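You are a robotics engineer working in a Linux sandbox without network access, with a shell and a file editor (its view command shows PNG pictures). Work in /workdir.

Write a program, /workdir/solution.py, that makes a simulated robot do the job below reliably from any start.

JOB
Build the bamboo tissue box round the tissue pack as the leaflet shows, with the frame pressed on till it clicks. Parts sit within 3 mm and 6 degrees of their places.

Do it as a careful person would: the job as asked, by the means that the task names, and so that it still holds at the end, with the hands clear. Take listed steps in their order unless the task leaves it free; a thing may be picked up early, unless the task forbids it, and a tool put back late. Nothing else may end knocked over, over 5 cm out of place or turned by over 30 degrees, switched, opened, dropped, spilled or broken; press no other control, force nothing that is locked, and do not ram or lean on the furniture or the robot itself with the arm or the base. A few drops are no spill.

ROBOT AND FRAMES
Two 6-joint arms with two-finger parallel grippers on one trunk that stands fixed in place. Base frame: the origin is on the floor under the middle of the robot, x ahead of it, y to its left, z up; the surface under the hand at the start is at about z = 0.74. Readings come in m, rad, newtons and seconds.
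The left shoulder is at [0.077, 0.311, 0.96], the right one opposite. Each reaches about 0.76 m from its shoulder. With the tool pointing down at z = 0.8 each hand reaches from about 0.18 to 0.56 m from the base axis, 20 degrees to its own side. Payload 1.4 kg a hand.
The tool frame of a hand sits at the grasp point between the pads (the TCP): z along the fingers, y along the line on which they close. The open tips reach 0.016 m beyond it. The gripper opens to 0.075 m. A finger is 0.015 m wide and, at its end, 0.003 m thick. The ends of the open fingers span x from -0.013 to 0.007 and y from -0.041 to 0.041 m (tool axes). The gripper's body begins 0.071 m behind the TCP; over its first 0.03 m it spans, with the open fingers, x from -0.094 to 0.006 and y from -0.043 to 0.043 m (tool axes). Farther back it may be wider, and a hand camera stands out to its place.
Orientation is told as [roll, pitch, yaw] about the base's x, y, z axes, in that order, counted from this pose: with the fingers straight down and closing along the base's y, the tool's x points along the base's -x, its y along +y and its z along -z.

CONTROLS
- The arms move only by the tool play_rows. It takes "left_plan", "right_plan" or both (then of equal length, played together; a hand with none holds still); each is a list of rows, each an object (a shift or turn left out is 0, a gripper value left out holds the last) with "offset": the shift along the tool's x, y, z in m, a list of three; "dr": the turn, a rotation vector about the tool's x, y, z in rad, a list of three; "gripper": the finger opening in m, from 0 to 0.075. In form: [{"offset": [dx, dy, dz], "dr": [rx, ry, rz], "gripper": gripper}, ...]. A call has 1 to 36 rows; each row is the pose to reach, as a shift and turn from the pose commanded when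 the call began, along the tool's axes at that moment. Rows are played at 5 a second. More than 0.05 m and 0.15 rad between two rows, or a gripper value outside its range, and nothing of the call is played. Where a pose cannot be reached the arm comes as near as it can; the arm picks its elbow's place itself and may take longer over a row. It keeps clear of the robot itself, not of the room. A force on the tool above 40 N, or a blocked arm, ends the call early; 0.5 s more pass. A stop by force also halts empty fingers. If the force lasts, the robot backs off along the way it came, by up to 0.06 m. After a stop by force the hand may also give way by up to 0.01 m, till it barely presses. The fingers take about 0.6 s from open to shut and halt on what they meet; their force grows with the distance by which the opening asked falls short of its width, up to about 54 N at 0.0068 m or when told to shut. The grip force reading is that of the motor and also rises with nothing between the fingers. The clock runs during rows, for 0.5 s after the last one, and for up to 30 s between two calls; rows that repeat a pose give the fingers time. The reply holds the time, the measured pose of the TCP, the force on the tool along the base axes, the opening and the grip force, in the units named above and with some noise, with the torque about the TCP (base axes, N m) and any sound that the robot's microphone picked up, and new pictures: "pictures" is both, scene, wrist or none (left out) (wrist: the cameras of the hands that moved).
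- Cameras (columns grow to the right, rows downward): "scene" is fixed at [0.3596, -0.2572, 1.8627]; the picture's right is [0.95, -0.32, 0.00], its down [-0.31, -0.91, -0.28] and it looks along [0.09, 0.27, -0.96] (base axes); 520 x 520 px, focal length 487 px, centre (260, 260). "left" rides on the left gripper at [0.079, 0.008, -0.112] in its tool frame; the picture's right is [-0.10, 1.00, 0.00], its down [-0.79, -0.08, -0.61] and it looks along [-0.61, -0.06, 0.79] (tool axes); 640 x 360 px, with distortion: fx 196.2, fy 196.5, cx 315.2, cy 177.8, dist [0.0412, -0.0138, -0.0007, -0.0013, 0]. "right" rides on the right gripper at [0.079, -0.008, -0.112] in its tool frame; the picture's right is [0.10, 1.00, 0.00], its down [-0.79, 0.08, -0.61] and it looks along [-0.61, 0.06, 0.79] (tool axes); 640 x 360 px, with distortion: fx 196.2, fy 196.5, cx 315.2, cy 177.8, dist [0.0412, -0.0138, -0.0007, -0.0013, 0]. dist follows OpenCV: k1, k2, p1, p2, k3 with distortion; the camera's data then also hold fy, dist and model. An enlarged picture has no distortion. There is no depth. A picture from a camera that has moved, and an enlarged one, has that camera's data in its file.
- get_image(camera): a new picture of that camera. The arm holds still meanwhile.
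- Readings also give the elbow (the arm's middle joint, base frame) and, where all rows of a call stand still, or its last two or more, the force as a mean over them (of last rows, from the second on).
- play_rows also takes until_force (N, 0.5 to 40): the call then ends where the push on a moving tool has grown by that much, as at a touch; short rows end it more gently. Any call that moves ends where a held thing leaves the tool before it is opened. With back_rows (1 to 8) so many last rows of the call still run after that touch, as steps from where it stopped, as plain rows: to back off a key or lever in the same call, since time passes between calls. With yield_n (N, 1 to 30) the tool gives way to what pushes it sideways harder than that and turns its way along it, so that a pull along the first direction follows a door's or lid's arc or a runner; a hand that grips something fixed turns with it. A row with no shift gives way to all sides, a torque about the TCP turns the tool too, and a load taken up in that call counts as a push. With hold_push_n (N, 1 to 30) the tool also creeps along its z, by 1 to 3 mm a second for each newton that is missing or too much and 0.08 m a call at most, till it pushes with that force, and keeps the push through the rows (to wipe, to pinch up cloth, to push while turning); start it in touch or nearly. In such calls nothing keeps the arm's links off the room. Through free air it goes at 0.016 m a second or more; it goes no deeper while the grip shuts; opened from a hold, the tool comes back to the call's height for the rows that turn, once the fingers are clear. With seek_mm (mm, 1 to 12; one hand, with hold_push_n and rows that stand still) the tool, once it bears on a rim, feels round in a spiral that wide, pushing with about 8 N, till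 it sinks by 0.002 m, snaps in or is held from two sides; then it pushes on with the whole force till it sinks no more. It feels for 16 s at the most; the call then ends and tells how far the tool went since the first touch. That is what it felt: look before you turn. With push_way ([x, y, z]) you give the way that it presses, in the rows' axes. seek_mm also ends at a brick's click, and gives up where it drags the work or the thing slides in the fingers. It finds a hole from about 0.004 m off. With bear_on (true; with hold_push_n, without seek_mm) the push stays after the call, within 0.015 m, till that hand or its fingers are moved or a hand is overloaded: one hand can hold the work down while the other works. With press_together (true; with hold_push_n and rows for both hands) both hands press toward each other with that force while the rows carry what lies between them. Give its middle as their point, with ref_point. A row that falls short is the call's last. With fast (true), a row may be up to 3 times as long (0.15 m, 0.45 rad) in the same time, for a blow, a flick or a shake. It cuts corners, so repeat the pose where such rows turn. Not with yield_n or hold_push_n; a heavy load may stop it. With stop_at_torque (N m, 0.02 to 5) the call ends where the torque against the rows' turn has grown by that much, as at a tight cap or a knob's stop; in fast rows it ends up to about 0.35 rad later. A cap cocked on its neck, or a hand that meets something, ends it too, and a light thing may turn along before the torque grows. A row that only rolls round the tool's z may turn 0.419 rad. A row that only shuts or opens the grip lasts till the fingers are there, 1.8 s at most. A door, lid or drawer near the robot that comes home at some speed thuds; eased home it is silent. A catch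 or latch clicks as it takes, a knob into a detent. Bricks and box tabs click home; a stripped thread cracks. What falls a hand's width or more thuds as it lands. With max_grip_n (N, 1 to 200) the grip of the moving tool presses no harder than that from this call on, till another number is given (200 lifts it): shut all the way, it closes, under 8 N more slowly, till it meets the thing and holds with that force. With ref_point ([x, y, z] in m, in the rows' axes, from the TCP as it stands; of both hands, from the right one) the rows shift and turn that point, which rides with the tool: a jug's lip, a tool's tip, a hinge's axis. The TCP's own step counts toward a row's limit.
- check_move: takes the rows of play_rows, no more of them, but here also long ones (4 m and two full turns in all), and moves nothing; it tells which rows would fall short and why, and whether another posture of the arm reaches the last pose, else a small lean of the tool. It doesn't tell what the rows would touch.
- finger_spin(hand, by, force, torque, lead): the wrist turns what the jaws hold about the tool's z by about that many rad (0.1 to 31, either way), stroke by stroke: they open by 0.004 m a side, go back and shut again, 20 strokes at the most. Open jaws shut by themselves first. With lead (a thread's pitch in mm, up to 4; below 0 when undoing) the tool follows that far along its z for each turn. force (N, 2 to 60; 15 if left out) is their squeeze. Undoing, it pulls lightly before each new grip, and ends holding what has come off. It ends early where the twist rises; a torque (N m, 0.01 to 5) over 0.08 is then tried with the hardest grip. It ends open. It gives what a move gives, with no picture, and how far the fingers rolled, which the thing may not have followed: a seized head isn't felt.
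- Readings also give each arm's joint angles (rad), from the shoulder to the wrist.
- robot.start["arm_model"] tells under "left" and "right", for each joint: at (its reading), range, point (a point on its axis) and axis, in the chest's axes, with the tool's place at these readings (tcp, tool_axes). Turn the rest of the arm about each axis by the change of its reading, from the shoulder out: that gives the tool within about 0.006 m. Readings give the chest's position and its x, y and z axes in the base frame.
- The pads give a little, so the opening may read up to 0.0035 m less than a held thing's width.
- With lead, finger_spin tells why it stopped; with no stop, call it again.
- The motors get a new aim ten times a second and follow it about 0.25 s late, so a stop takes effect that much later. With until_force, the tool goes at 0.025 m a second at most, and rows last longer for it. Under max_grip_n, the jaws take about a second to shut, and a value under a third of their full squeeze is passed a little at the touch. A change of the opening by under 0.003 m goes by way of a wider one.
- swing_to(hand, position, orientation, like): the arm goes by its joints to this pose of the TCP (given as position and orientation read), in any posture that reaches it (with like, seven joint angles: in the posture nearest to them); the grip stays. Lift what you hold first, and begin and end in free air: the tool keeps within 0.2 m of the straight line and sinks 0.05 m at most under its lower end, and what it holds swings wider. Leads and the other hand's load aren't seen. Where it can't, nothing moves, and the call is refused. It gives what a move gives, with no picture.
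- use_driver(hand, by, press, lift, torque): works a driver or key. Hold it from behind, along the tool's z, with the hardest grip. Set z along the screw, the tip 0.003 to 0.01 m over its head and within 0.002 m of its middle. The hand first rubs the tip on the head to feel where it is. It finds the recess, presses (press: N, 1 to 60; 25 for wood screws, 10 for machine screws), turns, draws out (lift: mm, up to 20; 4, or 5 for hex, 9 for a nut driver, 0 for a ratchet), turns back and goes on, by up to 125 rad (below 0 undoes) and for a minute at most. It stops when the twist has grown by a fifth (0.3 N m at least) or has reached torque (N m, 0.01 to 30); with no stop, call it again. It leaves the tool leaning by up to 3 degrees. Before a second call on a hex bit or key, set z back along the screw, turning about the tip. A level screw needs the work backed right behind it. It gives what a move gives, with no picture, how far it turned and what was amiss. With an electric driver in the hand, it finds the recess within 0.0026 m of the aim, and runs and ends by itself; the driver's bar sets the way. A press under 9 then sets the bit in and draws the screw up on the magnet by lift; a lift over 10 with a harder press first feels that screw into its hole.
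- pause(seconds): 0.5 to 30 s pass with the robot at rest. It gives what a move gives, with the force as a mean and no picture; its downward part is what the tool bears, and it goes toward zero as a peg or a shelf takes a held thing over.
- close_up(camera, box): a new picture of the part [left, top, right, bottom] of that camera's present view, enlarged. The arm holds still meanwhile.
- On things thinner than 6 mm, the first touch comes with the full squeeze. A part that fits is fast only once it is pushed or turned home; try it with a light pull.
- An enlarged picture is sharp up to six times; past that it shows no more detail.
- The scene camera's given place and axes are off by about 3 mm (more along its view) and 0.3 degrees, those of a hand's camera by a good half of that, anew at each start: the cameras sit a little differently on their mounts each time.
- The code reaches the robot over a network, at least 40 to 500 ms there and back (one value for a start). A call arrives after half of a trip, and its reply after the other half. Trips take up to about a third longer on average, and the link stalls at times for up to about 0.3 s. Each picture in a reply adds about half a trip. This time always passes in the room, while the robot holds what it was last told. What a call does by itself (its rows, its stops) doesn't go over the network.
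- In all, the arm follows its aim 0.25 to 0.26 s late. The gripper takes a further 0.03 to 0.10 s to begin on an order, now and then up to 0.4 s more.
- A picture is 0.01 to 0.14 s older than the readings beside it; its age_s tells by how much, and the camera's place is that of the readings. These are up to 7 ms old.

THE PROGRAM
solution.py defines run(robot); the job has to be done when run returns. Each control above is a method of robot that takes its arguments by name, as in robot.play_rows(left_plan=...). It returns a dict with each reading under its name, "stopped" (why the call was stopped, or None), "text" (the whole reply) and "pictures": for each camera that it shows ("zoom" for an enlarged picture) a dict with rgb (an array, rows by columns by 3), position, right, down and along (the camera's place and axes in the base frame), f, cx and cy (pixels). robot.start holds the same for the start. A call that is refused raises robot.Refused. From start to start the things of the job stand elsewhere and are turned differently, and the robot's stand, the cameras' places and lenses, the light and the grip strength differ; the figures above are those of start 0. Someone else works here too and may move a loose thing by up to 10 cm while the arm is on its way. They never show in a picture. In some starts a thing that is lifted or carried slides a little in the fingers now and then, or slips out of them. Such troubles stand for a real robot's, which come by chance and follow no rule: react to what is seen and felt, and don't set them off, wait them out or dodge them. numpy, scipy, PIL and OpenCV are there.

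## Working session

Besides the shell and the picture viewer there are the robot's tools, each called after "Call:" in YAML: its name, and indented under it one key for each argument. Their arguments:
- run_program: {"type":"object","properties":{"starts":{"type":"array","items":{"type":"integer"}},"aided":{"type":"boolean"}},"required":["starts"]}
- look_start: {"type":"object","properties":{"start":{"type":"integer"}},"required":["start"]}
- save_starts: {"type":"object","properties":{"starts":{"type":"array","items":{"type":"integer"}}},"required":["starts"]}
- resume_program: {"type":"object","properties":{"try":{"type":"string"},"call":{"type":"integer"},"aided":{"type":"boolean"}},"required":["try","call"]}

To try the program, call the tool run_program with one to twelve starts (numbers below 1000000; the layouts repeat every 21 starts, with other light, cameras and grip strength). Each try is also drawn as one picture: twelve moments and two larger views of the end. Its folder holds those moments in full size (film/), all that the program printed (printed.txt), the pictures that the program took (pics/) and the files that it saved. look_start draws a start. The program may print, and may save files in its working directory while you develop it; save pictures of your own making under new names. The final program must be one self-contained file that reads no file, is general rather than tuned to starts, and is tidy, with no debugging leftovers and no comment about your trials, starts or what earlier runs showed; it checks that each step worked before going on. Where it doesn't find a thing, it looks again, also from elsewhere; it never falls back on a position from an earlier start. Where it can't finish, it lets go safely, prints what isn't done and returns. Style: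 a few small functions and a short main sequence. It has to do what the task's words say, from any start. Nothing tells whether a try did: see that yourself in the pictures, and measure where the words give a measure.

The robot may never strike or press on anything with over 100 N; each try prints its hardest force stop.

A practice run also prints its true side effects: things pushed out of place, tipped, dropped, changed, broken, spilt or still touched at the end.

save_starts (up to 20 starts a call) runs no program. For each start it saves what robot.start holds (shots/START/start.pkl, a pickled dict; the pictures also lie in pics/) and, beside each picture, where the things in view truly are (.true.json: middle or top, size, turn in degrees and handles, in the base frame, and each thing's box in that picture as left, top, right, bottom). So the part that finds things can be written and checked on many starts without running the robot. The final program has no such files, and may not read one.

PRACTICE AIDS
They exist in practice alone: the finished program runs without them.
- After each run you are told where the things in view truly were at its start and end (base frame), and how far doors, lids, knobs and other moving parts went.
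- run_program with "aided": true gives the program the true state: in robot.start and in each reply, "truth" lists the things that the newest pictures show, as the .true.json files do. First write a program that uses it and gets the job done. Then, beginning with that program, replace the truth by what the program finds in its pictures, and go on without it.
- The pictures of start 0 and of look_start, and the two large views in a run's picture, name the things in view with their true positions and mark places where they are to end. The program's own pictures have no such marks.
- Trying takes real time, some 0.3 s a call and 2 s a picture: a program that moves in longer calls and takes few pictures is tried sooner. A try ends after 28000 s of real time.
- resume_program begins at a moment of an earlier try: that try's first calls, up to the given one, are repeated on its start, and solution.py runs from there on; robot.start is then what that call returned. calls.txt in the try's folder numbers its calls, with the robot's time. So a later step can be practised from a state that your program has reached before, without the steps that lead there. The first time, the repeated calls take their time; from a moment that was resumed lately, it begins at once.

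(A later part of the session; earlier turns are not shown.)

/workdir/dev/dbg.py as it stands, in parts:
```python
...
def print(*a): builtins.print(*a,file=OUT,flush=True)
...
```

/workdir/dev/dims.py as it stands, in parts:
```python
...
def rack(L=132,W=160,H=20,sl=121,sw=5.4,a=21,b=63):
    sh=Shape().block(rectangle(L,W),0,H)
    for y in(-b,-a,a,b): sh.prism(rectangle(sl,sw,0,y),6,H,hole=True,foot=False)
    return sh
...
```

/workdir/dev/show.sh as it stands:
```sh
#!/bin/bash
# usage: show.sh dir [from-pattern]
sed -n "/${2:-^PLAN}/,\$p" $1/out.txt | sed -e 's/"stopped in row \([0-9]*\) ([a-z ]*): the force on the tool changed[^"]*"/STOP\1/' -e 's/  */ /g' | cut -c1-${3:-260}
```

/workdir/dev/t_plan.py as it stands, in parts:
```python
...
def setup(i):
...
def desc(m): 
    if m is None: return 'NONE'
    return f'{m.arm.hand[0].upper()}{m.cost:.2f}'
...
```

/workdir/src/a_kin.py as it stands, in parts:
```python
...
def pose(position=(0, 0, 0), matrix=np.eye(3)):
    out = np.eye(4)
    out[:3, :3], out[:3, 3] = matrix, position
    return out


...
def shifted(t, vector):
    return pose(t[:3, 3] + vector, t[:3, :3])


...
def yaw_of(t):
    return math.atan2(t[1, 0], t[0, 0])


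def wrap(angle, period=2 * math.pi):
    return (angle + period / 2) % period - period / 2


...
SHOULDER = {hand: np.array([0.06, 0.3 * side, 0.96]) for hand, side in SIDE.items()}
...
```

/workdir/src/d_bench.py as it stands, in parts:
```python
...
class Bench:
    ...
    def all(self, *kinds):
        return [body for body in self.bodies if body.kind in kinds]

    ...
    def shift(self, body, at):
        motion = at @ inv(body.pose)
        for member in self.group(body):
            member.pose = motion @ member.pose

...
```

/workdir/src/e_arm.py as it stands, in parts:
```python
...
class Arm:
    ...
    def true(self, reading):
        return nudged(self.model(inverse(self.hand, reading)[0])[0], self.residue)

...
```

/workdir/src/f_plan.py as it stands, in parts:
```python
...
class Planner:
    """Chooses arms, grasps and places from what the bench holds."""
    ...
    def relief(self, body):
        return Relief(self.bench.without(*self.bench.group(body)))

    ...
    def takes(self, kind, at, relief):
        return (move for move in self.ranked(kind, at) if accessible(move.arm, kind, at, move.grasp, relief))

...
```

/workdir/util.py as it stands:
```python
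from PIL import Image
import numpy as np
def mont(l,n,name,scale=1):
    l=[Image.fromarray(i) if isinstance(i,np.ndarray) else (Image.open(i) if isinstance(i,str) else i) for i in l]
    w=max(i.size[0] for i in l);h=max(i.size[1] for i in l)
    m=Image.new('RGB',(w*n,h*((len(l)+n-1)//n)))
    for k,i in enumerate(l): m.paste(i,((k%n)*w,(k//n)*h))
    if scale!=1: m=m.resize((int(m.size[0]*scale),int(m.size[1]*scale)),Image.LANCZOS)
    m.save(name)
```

```bash
cd /workdir && bash dev/show.sh runs/015_start6 "===== pack" 230 | head -90; cat runs/015_start6/calls.txt | head -20
```

```text
===== pack
PLAN pack None ('right', 1.22, array([-24.32, 0. , 36.36]), 0.95)
 #69 t177.2 play_ l n31 [0.1631, 0.5803, 0.9454] F [-0.4, -0.1, 0.6] gap 0.0223 0.0 
 #70 t178.0 swing l n0 [0.163, 0.5794, 0.9508] F [0.3, 2.1, -0.2] gap 0.0223 0.0 
 #71 t185.8 play_ r n36 [0.6406, 0.0423, 0.9016] F [-3.8, -3.7, 0.2] gap 0.075 0.0 
 #72 t187.4 play_ r n4 [0.625, 0.0854, 0.9002] F [-7.1, -4.6, -0.9] gap 0.075 0.0 
 look016 r tool [-2.2 0.1 -1.5 -0.4 0.3 0. ] | pack 0.97/62 [ 0.5 -0.3 0. -0. -0. 0.1]
 #75 t191.3 play_ r n8 [0.627, 0.0841, 0.8119] F [-0.5, 0.3, 0.7] gap 0.075 0.1 
 look017 r tool [ 1. 0.9 -0.7 -0.1 0.1 0.1] | pack 0.67/61 [-0.4 -0. -0. -0. -0. 0.4]
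 #78 t194.2 play_ r n2 [0.6263, 0.083, 0.806] F [0.0, 0.8, -0.3] gap 0.075 0.0 
 #79 t196.3 play_ r n7 {'until_force': 12} [0.6264, 0.0836, 0.7829] F [2.1, 1.6, 0.7] gap 0.075 0.1 
 at [-0.6 -0.2 -0. -0.1 0.2 -0.3]
 #80 t198.3 play_ r n1 {'max_grip_n': 20} [0.6266, 0.0834, 0.7818] F [2.4, 1.1, 0.4] gap 0.0575 16.4 
 #81 t199.3 play_ r n2 [0.6253, 0.0828, 0.7861] F [4.3, 2.4, -1.5] gap 0.0575 16.9 
 look018 r tool [-0.4 -0.1 -1.4 -0.1 0.2 -0. ] | pack 0.46/29 [ 0.1 0.3 0.5 -0. 0.1 -0.1] || inhand true [-10.1 2.1 30.5] est [-6.7 0.1 26.2] tilt 1
 #84 t208.9 play_ r n36 [0.3553, -0.112, 0.8536] F [-0.8, 0.8, 0.7] gap 0.0575 16.8 
 #85 t210.1 play_ r n3 [0.3544, -0.112, 0.7932] F [0.5, -0.1, 0.4] gap 0.0575 16.9 
 look019 r tool [-0.2 0.2 1.6 0.3 -0.2 0. ] | pack 0.45/30 [ 0.2 0.2 0.4 0.1 0.1 -0.1] || inhand true [-8.8 6. 28.3] est [-6.6 0.1 26.1] tilt 0
 #88 t213.6 play_ r n5 {'until_force': 8} [0.3559, -0.11, 0.7772] F [-0.2, 1.2, 1.6] gap 0.0575 16.5 
 #89 t214.6 play_ r n1 [0.3567, -0.11, 0.7773] F [-1.3, 0.7, 1.2] gap 0.0746 0.1 
 #90 t215.8 play_ r n3 [0.3549, -0.1109, 0.8067] F [1.8, 0.3, -2.3] gap 0.0746 0.0 
 look020 r tool [ 1. -1.1 1.2 0.3 -0.2 -0. ] | pack 0.64/62 [ 1.4 0.2 0. 0. -0. 0.3]
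PLAN pack ('right', 0.0, array([ 0. , 0. , 37.6]), 0.0) None
 #93 t224.6 play_ r n28 [0.382, -0.1115, 0.8966] F [-3.5, -0.9, -1.8] gap 0.0746 0.1 
 look021 r tool [-0.6 2. -0.3 -0.1 -0.3 0.1] | pack 0.97/94 [-1.5 -0.6 -0. 0. 0. -0.7]
 #96 t229.1 play_ r n8 [0.381, -0.1133, 0.8082] F [0.2, 0.5, 0.2] gap 0.0746 0.0 
 look022 r tool [ 0.3 -0.8 0.8 0.1 0.4 0. ] | pack 0.98/123 [-0. -0.2 -0. -0. -0. -0.1]
 #99 t231.8 play_ r n2 [0.3809, -0.1133, 0.8006] F [-1.0, 0.0, 0.7] gap 0.0746 0.0 
 #100 t233.8 play_ r n7 {'until_force': 12} [0.3809, -0.1125, 0.7769] F [-0.4, 0.6, 0.8] gap 0.0746 0.1 
 at [-1.1 -0.3 0.5 -0.2 0.3 -0. ]
 #101 t235.8 play_ r n1 {'max_grip_n': 20} [0.3811, -0.1126, 0.7759] F [1.1, 0.6, 0.2] gap 0.0576 16.5 
 #102 t236.8 play_ r n2 [0.3806, -0.1128, 0.7822] F [-0.5, 0.4, -2.4] gap 0.0576 16.8 
 look023 r tool [-0.9 -0.8 0.7 0.3 0.1 0.1] | pack 0.92/82 [ 0.7 -0.1 0.3 0.1 -0.1 -0. ] || inhand true [-5.8 6.1 12.9] est [-1.5 -0.1 11.8] tilt 0
 #105 t242.8 play_ r n17 [0.3003, 0.0149, 0.823] F [0.6, -0.5, 0.1] gap 0.0576 17.2 
 look024 r tool [ 0.6 2.4 -2.5 -0. -0.6 -0.1] | board 0.98/108 [-0.3 -1.9 -0. 0. 0. -0.3] | pack 0.96/73 [ 0.5 0.5 0.1 0.2 -0. 0. ] || inhand true [-7.8 1.1 10.7] est [-1.5 -0.1 12. ] tilt 1
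 #108 t246.6 play_ r n5 [0.3, 0.0105, 0.8063] F [-0.3, -0.5, 1.3] gap 0.0576 16.8 
 look025 r tool [ 0.2 0.4 -0.2 -0.7 0. 0. ] | board 0.99/137 [ 0.3 -0.3 0. -0. -0. -0. ] | pack 0.96/73 [ 0.5 0.4 0.1 0.2 -0.1 0. ] || inhand true [-7. 0.3 10.4] est [-1.4 -0.1 11.9] tilt 1
 #111 t249.2 play_ r n1 [0.2992, 0.0093, 0.802] F [3.0, 4.6, -1.8] gap 0.0576 16.7 
 tried [-1.8 0.5 0.1] grip [-1.5 -0. -0.7 -0.1 -0.2 -0. ]
 #112 t250.4 play_ r n3 [0.3001, 0.0096, 0.7938] F [0.7, 0.5, 1.9] gap 0.0576 16.8 
 down -1 top -1.4 off [0. 0. 0.] [-0.9 -0.1 -1.6 -0.3 -0. 0.1] [0.7 0.5 1.9]
 #113 t251.2 play_ r n1 {'until_force': 15} [0.3001, 0.0096, 0.7935] F [-0.8, -1.6, 2.1] gap 0.0576 16.7 
 down -2 top -1.7 off [0. 0. 0.] [-0.9 -0.1 -1.9 -0.3 -0. 0.1] [-0.8 -1.6 2.1]
 #114 t252.2 play_ r n1 [0.2999, 0.0098, 0.7933] F [-0.9, -1.1, 1.6] gap 0.0745 0.1 
 #115 t253.5 play_ r n3 [0.2985, 0.0085, 0.8214] F [2.5, 2.7, -0.7] gap 0.0745 0.1 
 look026 r tool [ 0.4 -0.6 -0.2 -0. 0.1 -0.2] | board 0.94/168 [-0.2 0.5 0. -0. 0. 0. ] | pack 0.98/114 [-0.7 -0.3 -1.2 0.3 -0.4 0.1]
SEATED pack True [-0.9 -0.2 -1.2 -0. -0.5 0.1]
===== post
PLAN post ('left', 0.0, array([ 0. , 0. , 63.6]), 0.0) None
 #118 t262.8 play_ r n27 [0.1586, -0.5798, 0.9559] F [0.3, 0.4, 0.5] gap 0.0745 0.0 
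 #119 t268.9 play_ l n26 [0.4073, 0.1117, 0.8966] F [-2.1, 0.8, -0.5] gap 0.0344 0.1 
 look027 l tool [-0.1 0.7 0.5 0. -0.4 -0.1] | stand 0.97/61 [0.2 0.2 0. 0. 0. 0. ]
 #122 t272.7 play_ l n5 [0.4076, 0.1105, 0.8511] F [-0.7, -0.3, 0.3] gap 0.0344 0.0 
 look028 l tool [ 0.5 0. 0.4 0.2 -0. 0.1] | post 0.89/47 [-0.2 -0.2 0. -0. -0. -0.1]
 #125 t275.6 play_ l n2 [0.4072, 0.1097, 0.8453] F [-0.3, 0.3, 1.3] gap 0.0344 0.0 
 #126 t277.6 play_ l n7 {'until_force': 12} [0.4069, 0.1104, 0.8208] F [-0.1, 0.0, 0.9] gap 0.0344 0.0 
 at [-0.3 0.3 0.5 0.2 -0.2 0.2]
 #127 t278.6 play_ l n1 {'max_grip_n': 200} [0.4069, 0.1103, 0.8208] F [1.7, -0.4, 1.7] gap 0.0192 58.2 
 #128 t280.1 play_ l n4 [0.4074, 0.1101, 0.8363] F [0.2, -0.4, -0.9] gap 0.0192 57.9 
 look029 l tool [-0.2 0.3 -0.7 -0. 0. -0. ] | post 0.93/32 [-0.1 -0.4 -0. -0.1 0.1 0. ] || inhand true [ 4.9 2.1 27.9] est [-0.6 0. 27.7] tilt 0
 #131 t289.5 play_ l n35 [0.2916, -0.0716, 0.8584] F [0.7, -0.7, 0.2] gap 0.0192 57.9 
 look030 l tool [-0.3 0.3 0.4 -0.5 -0.3 0.1] | board 0.96/130 [ 0.2 0.2 0. -0. 0. 0.1] | post 0.88/37 [ 0.3 0.2 -0.1 -0. -0.1 -0. ] || inhand true [-6.9 0.6 27.4] est [-0.6 0. 27.7] tilt 0
 #134 t293.1 play_ l n6 [0.2921, -0.0729, 0.8389] F [2.7, -2.1, 0.3] gap 0.0192 57.9 
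 look031 l tool [-0. 0.1 0.2 -0.3 0. -0. ] | board 0.97/126 [-0. -0.2 0. 0. -0. -0.1] | post 0.90/37 [ 0.4 0.3 -0.1 0. -0.1 0. ] || inhand true [-7.3 -0.1 27.8] est [-0.7 -0.1 27.7] tilt 0
 #137 t295.6 play_ l n1 [0.2917, -0.0727, 0.8365] F [0.6, 1.2, 0.9] gap 0.0192 58.1 
 tried [-0.2 0.4 0. ] grip [-0.8 -0.1 0.6 0.1 -0.3 -0. ]
 #138 t296.8 play_ l n3 [0.2919, -0.0728, 0.8273] F [1.1, 0.2, 0.0] gap 0.0192 57.6 
 down 3 top 4.4 off [0. 0. 0.] [ 0.1 0.2 4.4 -0. 0.2 0. ] [1.1 0.2 0. ]
 #139 t297.8 play_ l n2 {'until_force': 15} [0.2919, -0.0729, 0.823] F [1.3, -0.6, 4.8] gap 0.0192 57.6 
 down -2 top 0.1 off [0. 0. 0.] [ 0.1 0.2 0.1 -0. 0.2 0. ] [ 1.3 -0.6 4.8]
 #140 t299.2 play_ l n1 [0.292, -0.0729, 0.8235] F [0.1, -1.0, 0.3] gap 0.0343 0.1 
 #141 t300.7 play_ l n4 [0.2921, -0.0722, 0.8525] F [-0.5, -0.1, -1.0] gap 0.0343 0.1 
 look032 l tool [-0.4 0. 0.1 -0.2 -0.1 -0.1] | board 0.88/151 [ 0.2 -0.2 0. 0. 0. 0. ] | post 0.92/48 [ 0.1 -0.3 0.5 -0.6 -0.4 0. ]
SEATED post True [-0.2 -0. 0.5 -0.7 0.2 -0. ]
===== post
PLAN post ('left', 0.0, array([ 0. , 0. , 63.6]), 0.0) None
 #144 t308.8 play_ l n20 [0.4182, 0.1644, 0.8964] F [0.8, -0.7, 0.4] gap 0.0343 0.1 
 look033 l tool [ 0.1 0.4 -0.2 0.4 0.3 0.1] | stand 0.98/132 [ 0.2 -0.2 -0. 0. -0. 0. ]
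 #147 t313.0 play_ l n5 [0.419, 0.1637, 0.8531] F [-1.1, 0.4, 0.2] gap 0.0343 0.0 
 look034 l tool [-0.1 -0.2 0.2 0.3 0.1 -0.1] | post 0.94/65 [-0. 0.1 0. 0.2 -0.1 0.6]
 #150 t316.2 play_ l n2 [0.4188, 0.1639, 0.8453] F [-0.2, -0.1, 0.2] gap 0.0343 0.0 
 #151 t318.2 play_ l n7 {'until_force': 12} [0.4184, 0.164, 0.8222] F [0.1, 0.3, 0.9] gap 0.0343 0.0 
 at [ 0.1 0. 0.8 -0.1 0.1 -0.1]
 #152 t319.4 play_ l n1 {'max_grip_n': 200} [0.4182, 0.1638, 0.8214] F [0.0, -0.1, 1.7] gap 0.019 58.1 
 #153 t320.8 play_ l n4 [0.418, 0.164, 0.8368] F [-0.3, -1.1, -0.5] gap 0.019 58.0 
 look035 l tool [ 0. -0.7 -1. 0.1 -0.1 -0.2] | post 0.93/58 [ 0.6 0.5 0. 0.6 -0.2 0.1] || inhand true [-2.5 6.5 27.1] est [-0.5 0.2 27.1] tilt 1
 #156 t326.8 play_ l n15 [0.3836, 0.0201, 0.857] F [1.9, -1.6, 0.3] gap 0.019 57.7 
 look036 l tool [ 0. 0.5 0.1 -0.2 -0.1 0.2] | board 0.85/107 [ 0. 0.6 0. -0. -0. -0.6] | post 0.92/55 [ 0.8 -0. -0.1 0.2 -0.6 0. ] || inhand true [ 0.8 6.8 26.9] est [-0.5 0.2 27.2] tilt 0
 #159 t330.6 play_ l n6 [0.3851, 0.0189, 0.8364] F [-3.1, 2.7, -0.5] gap 0.019 58.2 
 look037 l tool [ 0.4 0. 0.2 -0. -0.1 -0. ] | board 0.85/104 [-0.1 0.1 -0. -0. -0. -0. ] | post 0.92/54 [ 0.8 -0.1 -0. 0.2 -0.6 0. ] || inhand true [ 0.7 6.9 26.8] est [-0.5 0.2 27.1] tilt 1
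1 3.5 s play_rows
2 4.4 s swing_to
3 8.0 s play_rows
4 8.8 s swing_to
5 8.9 s get_image
6 12.2 s close_up
7 15.9 s close_up
8 18.8 s close_up
9 29.8 s close_up
10 33.0 s close_up
11 36.0 s close_up
12 40.0 s close_up
13 44.7 s play_rows
14 45.9 s pause
15 46.0 s close_up
16 47.2 s pause
17 47.3 s close_up
18 55.0 s play_rows
19 56.1 s pause
20 56.2 s close_up
```

```bash
cd /workdir && export OMP_NUM_THREADS=1 OPENBLAS_NUM_THREADS=1 && cp -r src /tmp/src_bak2 && cat > dev/t_tow.py <<'EOF'
__name__='x'
exec(open('dev/t_plan.py').read())
for i in range(20):
    b,arms=setup(i); P=Planner(b,arms); rack=b.all('rack')[0]; st=b.all('stand')[0]
    s=f'{i:2d} postyaw {[round(math.degrees(wrap(yaw_of(p.pose)-yaw_of(st.pose)))) for p in b.all("post")]} rack {rack.pose[:2,3]} {math.degrees(yaw_of(rack.pose)):.0f} '
    for k in('board','pack','post','plate','short'):
        for x in b.all(k): b.bodies.remove(x)
    L=sorted(b.all('long'),key=lambda x:x.pose[0,3]); b.bodies.remove(L[0]); x=L[1]
    s+=' rim '+desc(next(P.takes('rack',rack.pose,P.relief(rack)),None))
    home=rack.pose
    way=(SHOULDER['right']-x.pose[:3,3])*(1,1,0); way/=norm(way)
    for d in (0,.01,.02,.03,.04,.05,.06):
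        b.shift(rack,shifted(home,way*d)); m=next(P.takes('long',x.pose,P.relief(x)),None); s+=f' | {desc(m)}'
    print(s)
EOF
python3 dev/t_tow.py; grep -B1 "TROUBLE" runs/015_start18/out.txt runs/010_start18/out.txt runs/012_start18/out.txt | cut -c1-220 | head -30
```

```text
 0 postyaw [-180, -90, -90, 0] rack [ 0.522 -0.179] -115  rim R0.00 | R0.16 | R0.16 | R0.16 | R0.04 | R0.04 | R0.04 | R0.00
 1 postyaw [-180, -90, -90, 0] rack [ 0.475 -0.223] -88  rim R0.00 | R0.00 | R0.00 | R0.00 | R0.00 | R0.00 | R0.00 | R0.00
 2 postyaw [-180, -90, -90, 0] rack [ 0.462 -0.24 ] -76  rim R0.00 | R0.00 | R0.00 | R0.00 | R0.00 | R0.00 | R0.00 | R0.00
 3 postyaw [-180, -90, -90, 0] rack [ 0.538 -0.196] -98  rim R0.00 | R0.61 | R0.38 | R0.16 | R0.04 | R0.00 | R0.00 | R0.00
 4 postyaw [-180, -90, -90, 0] rack [ 0.615 -0.112] -115  rim R0.16 | R1.31 | R1.07 | R0.90 | R0.85 | R0.64 | R0.58 | R0.49
 5 postyaw [-180, -90, -90, 0] rack [ 0.577 -0.107] -81  rim R0.00 | NONE | NONE | NONE | NONE | NONE | L1.80 | L1.62
 6 postyaw [-180, -90, -90, 0] rack [ 0.473 -0.26 ] -76  rim R0.00 | R0.00 | R0.00 | R0.00 | R0.00 | R0.00 | R0.00 | R0.00
 7 postyaw [-180, -90, -90, 0] rack [ 0.516 -0.215] -70  rim R0.00 | R0.65 | R0.30 | R0.07 | R0.00 | R0.00 | R0.00 | R0.00
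 8 postyaw [-180, -90, -90, 0] rack [ 0.551 -0.179] -110  rim R0.00 | R0.48 | R0.45 | R0.30 | R0.27 | R0.16 | R0.16 | R0.04
 9 postyaw [-180, -90, -90, 0] rack [ 0.532 -0.151] -93  rim R0.00 | R1.11 | R0.49 | R0.26 | R0.11 | R0.04 | R0.00 | R0.00
10 postyaw [-180, -90, -90, 0] rack [ 0.515 -0.095] -90  rim R0.00 | R0.59 | R0.36 | R0.16 | R0.05 | R0.04 | R0.04 | R0.04
11 postyaw [-180, -90, -90, 0] rack [ 0.564 -0.078] -85  rim R0.00 | NONE | NONE | NONE | NONE | L1.83 | L1.61 | R1.30
12 postyaw [-180, -90, -90, 0] rack [ 0.551 -0.196] -88  rim R0.00 | NONE | NONE | NONE | NONE | R0.46 | R0.23 | R0.04
13 postyaw [-180, -90, -90, 0] rack [ 0.498 -0.254] -87  rim R0.00 | R0.13 | R0.00 | R0.00 | R0.00 | R0.00 | R0.00 | R0.00
14 postyaw [-180, -90, -90, 0] rack [ 0.592 -0.074] -60  rim R0.00 | L1.22 | L1.13 | L1.01 | L0.90 | L0.90 | L0.87 | L0.83
15 postyaw [-180, -90, -90, 0] rack [ 0.456 -0.294] -79  rim R0.00 | R0.00 | R0.00 | R0.00 | R0.00 | R0.00 | R0.00 | R0.00
16 postyaw [-180, -90, -90, 0] rack [ 0.526 -0.081] -91  rim R0.00 | R1.19 | R0.61 | R0.37 | R0.16 | R0.12 | R0.12 | R0.11
17 postyaw [-180, -90, -90, 0] rack [ 0.513 -0.223] -94  rim R0.00 | R0.27 | R0.04 | R0.00 | R0.00 | R0.00 | R0.00 | R0.00
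18 postyaw [-180, -90, -90, 0] rack [ 0.515 -0.095] -90  rim R0.00 | R0.59 | R0.36 | R0.16 | R0.05 | R0.04 | R0.04 | R0.04
19 postyaw [-180, -90, -90, 0] rack [ 0.533 -0.082] -93  rim R0.00 | R1.18 | R0.64 | R0.41 | R0.21 | R0.19 | R0.19 | R0.16
runs/015_start18/out.txt-  look047 l tool [-0.3  0.1 -0.   0.   0.   0. ] | plate 0.01/137 [ 0.2 -0.   0.   0.  -0.  -0.1]
runs/015_start18/out.txt:TROUBLE the plate is not where it was
--
runs/015_start18/out.txt-    #423 t827.6 play_ l n7 {'until_force': 12} [0.6516, 0.075, 0.776] F [-9.4, 3.4, -4.9] gap 0.0 38.4 ["stopped in row 7 (left hand): the force on the tool changed by as much as was asked; the c
runs/015_start18/out.txt:TROUBLE the fingers met something above the lid
--
runs/015_start18/out.txt-  look131 l tool [-0.  -0.1  0.   0.   0.3 -0. ] | lid 0.93/129 [ 3.2  6.8 -0.  -0.   0.  -0.9]
runs/015_start18/out.txt:TROUBLE the lid is out of reach
--
runs/015_start18/out.txt-  look167 l tool [-0.  -0.  -0.6  0.  -0.  -0. ] | lid 0.93/137 [-0.   1.7  0.   0.  -0.   0.6]
runs/015_start18/out.txt:TROUBLE the lid is out of reach
--
runs/015_start18/out.txt-  look168 l tool [ 0.6 -1.9  1.1 -0.1 -0.2 -0.3] | lid 0.44/49 [-0.5  1.6  0.   0.  -0.   1.1]
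runs/015_start18/out.txt:TROUBLE the lid is not where it was
--
runs/015_start18/out.txt-  look204 l tool [-0.  -0.  -0.6  0.   0.   0. ] | lid 0.93/133 [ 0.  3.  0. -0. -0.  0.]
runs/015_start18/out.txt:TROUBLE the lid is out of reach
--
runs/015_start18/out.txt-  look205 l tool [ 0.6 -0.2  0.6  0.2 -0.2 -0.2] | lid 0.31/60 [-0.5  0.2  0.   0.  -0.   0.8]
runs/015_start18/out.txt:TROUBLE the lid is not where it was
--
runs/012_start18/out.txt-  look049 l tool [-0.5 -0.8  2.1 -0.1 -0.  -0. ] | board 0.70/31 [ 0.4  0.5  0.   0.  -0.  -0.2] | post 0.83/41 [ 0.1 -0.1 -0.4  0.1  0.1 -0. ]
runs/012_start18/out.txt:TROUBLE the board is not where it was
```

Call:
save_starts:
  starts: [21,22,23,24,25,26,27,28,29,30,31,32,33,34,35,36,37,38,39,40]

```text
shots/21: start.pkl, pics/000_scene.true.json, pics/000_right.true.json, pics/000_left.true.json
shots/22: start.pkl, pics/000_scene.true.json, pics/000_right.true.json, pics/000_left.true.json
shots/23: start.pkl, pics/000_scene.true.json, pics/000_right.true.json, pics/000_left.true.json
shots/24: start.pkl, pics/000_scene.true.json, pics/000_right.true.json, pics/000_left.true.json
shots/25: start.pkl, pics/000_scene.true.json, pics/000_right.true.json, pics/000_left.true.json
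shots/26: start.pkl, pics/000_scene.true.json, pics/000_right.true.json, pics/000_left.true.json
shots/27: start.pkl, pics/000_scene.true.json, pics/000_right.true.json, pics/000_left.true.json
shots/28: start.pkl, pics/000_scene.true.json, pics/000_right.true.json, pics/000_left.true.json
shots/29: start.pkl, pics/000_scene.true.json, pics/000_right.true.json, pics/000_left.true.json
shots/30: start.pkl, pics/000_scene.true.json, pics/000_right.true.json, pics/000_left.true.json
shots/31: start.pkl, pics/000_scene.true.json, pics/000_right.true.json, pics/000_left.true.json
shots/32: start.pkl, pics/000_scene.true.json, pics/000_right.true.json, pics/000_left.true.json
shots/33: start.pkl, pics/000_scene.true.json, pics/000_right.true.json, pics/000_left.true.json
shots/34: start.pkl, pics/000_scene.true.json, pics/000_right.true.json, pics/000_left.true.json
shots/35: start.pkl, pics/000_scene.true.json, pics/000_right.true.json, pics/000_left.true.json
shots/36: start.pkl, pics/000_scene.true.json, pics/000_right.true.json, pics/000_left.true.json
shots/37: start.pkl, pics/000_scene.true.json, pics/000_right.true.json, pics/000_left.true.json
shots/38: start.pkl, pics/000_scene.true.json, pics/000_right.true.json, pics/000_left.true.json
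shots/39: start.pkl, pics/000_scene.true.json, pics/000_right.true.json, pics/000_left.true.json
shots/40: start.pkl, pics/000_scene.true.json, pics/000_right.true.json, pics/000_left.true.json
```

```bash
cd /workdir && export OMP_NUM_THREADS=1 OPENBLAS_NUM_THREADS=1 && python3 - <<'EOF'
import json,numpy as np
from util import *
for i in range(20):
    a=json.load(open(f'shots/{i}/pics/000_scene.json')); b=json.load(open(f'shots/{i+21}/pics/000_scene.json'))
    ta={t['name']:t['centre'] for t in json.load(open(f'shots/{i}/pics/000_scene.true.json'))['things']}
    tb={t['name']:t['centre'] for t in json.load(open(f'shots/{i+21}/pics/000_scene.true.json'))['things']}
    print(i,np.round(a['position'],2),round(a['f']),np.round(b['position'],2),round(b['f']),ta.get('floor board'),tb.get('floor board'))
mont([f'shots/{i}/pics/000_scene.png' for i in range(21,41)],5,'/tmp/m.png',0.62)
EOF
```

```text
0 [ 0.36 -0.26  1.86] 487 [0.3  0.11 1.84] 386 [0.537, 0.045, 0.751] [0.537, 0.045, 0.751]
1 [ 0.36 -0.02  1.9 ] 519 [0.2  0.11 2.22] 555 [0.604, -0.033, 0.751] [0.604, -0.033, 0.751]
2 [0.42 0.22 1.85] 538 [0.35 0.02 1.88] 599 [0.474, -0.057, 0.751] [0.474, -0.057, 0.751]
3 [0.33 0.14 1.9 ] 415 [0.12 0.03 2.23] 559 [0.401, 0.035, 0.751] [0.401, 0.035, 0.751]
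4 [ 0.29 -0.    1.94] 532 [ 0.29 -0.19  1.93] 516 [0.432, 0.122, 0.751] [0.432, 0.122, 0.751]
5 [0.32 0.22 1.83] 415 [0.17 0.29 2.14] 590 [0.478, 0.133, 0.751] [0.478, 0.133, 0.751]
6 [ 0.23 -0.03  2.25] 661 [ 0.35 -0.02  1.91] 433 [0.368, -0.034, 0.751] [0.368, -0.034, 0.751]
7 [0.23 0.23 1.83] 522 [0.25 0.17 1.85] 523 [0.396, 0.004, 0.751] [0.396, 0.004, 0.751]
8 [ 0.37 -0.31  1.87] 479 [0.34 0.17 1.84] 480 [0.734, 0.1, 0.751] [0.734, 0.1, 0.751]
9 [0.27 0.2  1.9 ] 459 [ 0.06 -0.02  1.86] 454 [0.519, 0.055, 0.751] [0.519, 0.055, 0.751]
10 [0.27 0.23 1.88] 585 [0.25 0.17 1.89] 565 [0.36, 0.062, 0.751] [0.36, 0.062, 0.751]
11 [-0.37  0.8   2.29] 714 [ 0.26 -0.08  1.93] 544 [0.372, 0.042, 0.751] [0.372, 0.042, 0.751]
12 [0.22 0.15 1.86] 530 [ 0.09 -0.02  1.83] 393 [0.322, -0.024, 0.751] [0.322, -0.024, 0.751]
13 [ 0.27 -0.2   1.93] 494 [0.15 0.04 1.93] 429 [0.468, -0.092, 0.751] [0.468, -0.092, 0.751]
14 [ 0.29 -0.12  1.85] 460 [ 0.33 -0.1   1.85] 487 [0.385, -0.03, 0.751] [0.385, -0.03, 0.751]
15 [0.33 0.15 1.85] 502 [0.34 0.21 1.84] 513 [0.478, -0.103, 0.751] [0.478, -0.103, 0.751]
16 [0.21 0.19 2.19] 524 [0.24 0.48 2.09] 679 [0.581, 0.128, 0.751] [0.581, 0.128, 0.751]
17 [ 0.29 -0.18  1.91] 486 [ 0.35 -0.03  1.93] 514 [0.619, -0.023, 0.751] [0.619, -0.023, 0.751]
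18 [0.27 0.3  1.84] 528 [0.2  0.23 2.22] 573 [0.46, 0.102, 0.751] [0.46, 0.102, 0.751]
19 [0.3  0.03 1.87] 507 [0.36 0.69 1.66] 525 [0.613, 0.123, 0.751] [0.613, 0.123, 0.751]
```

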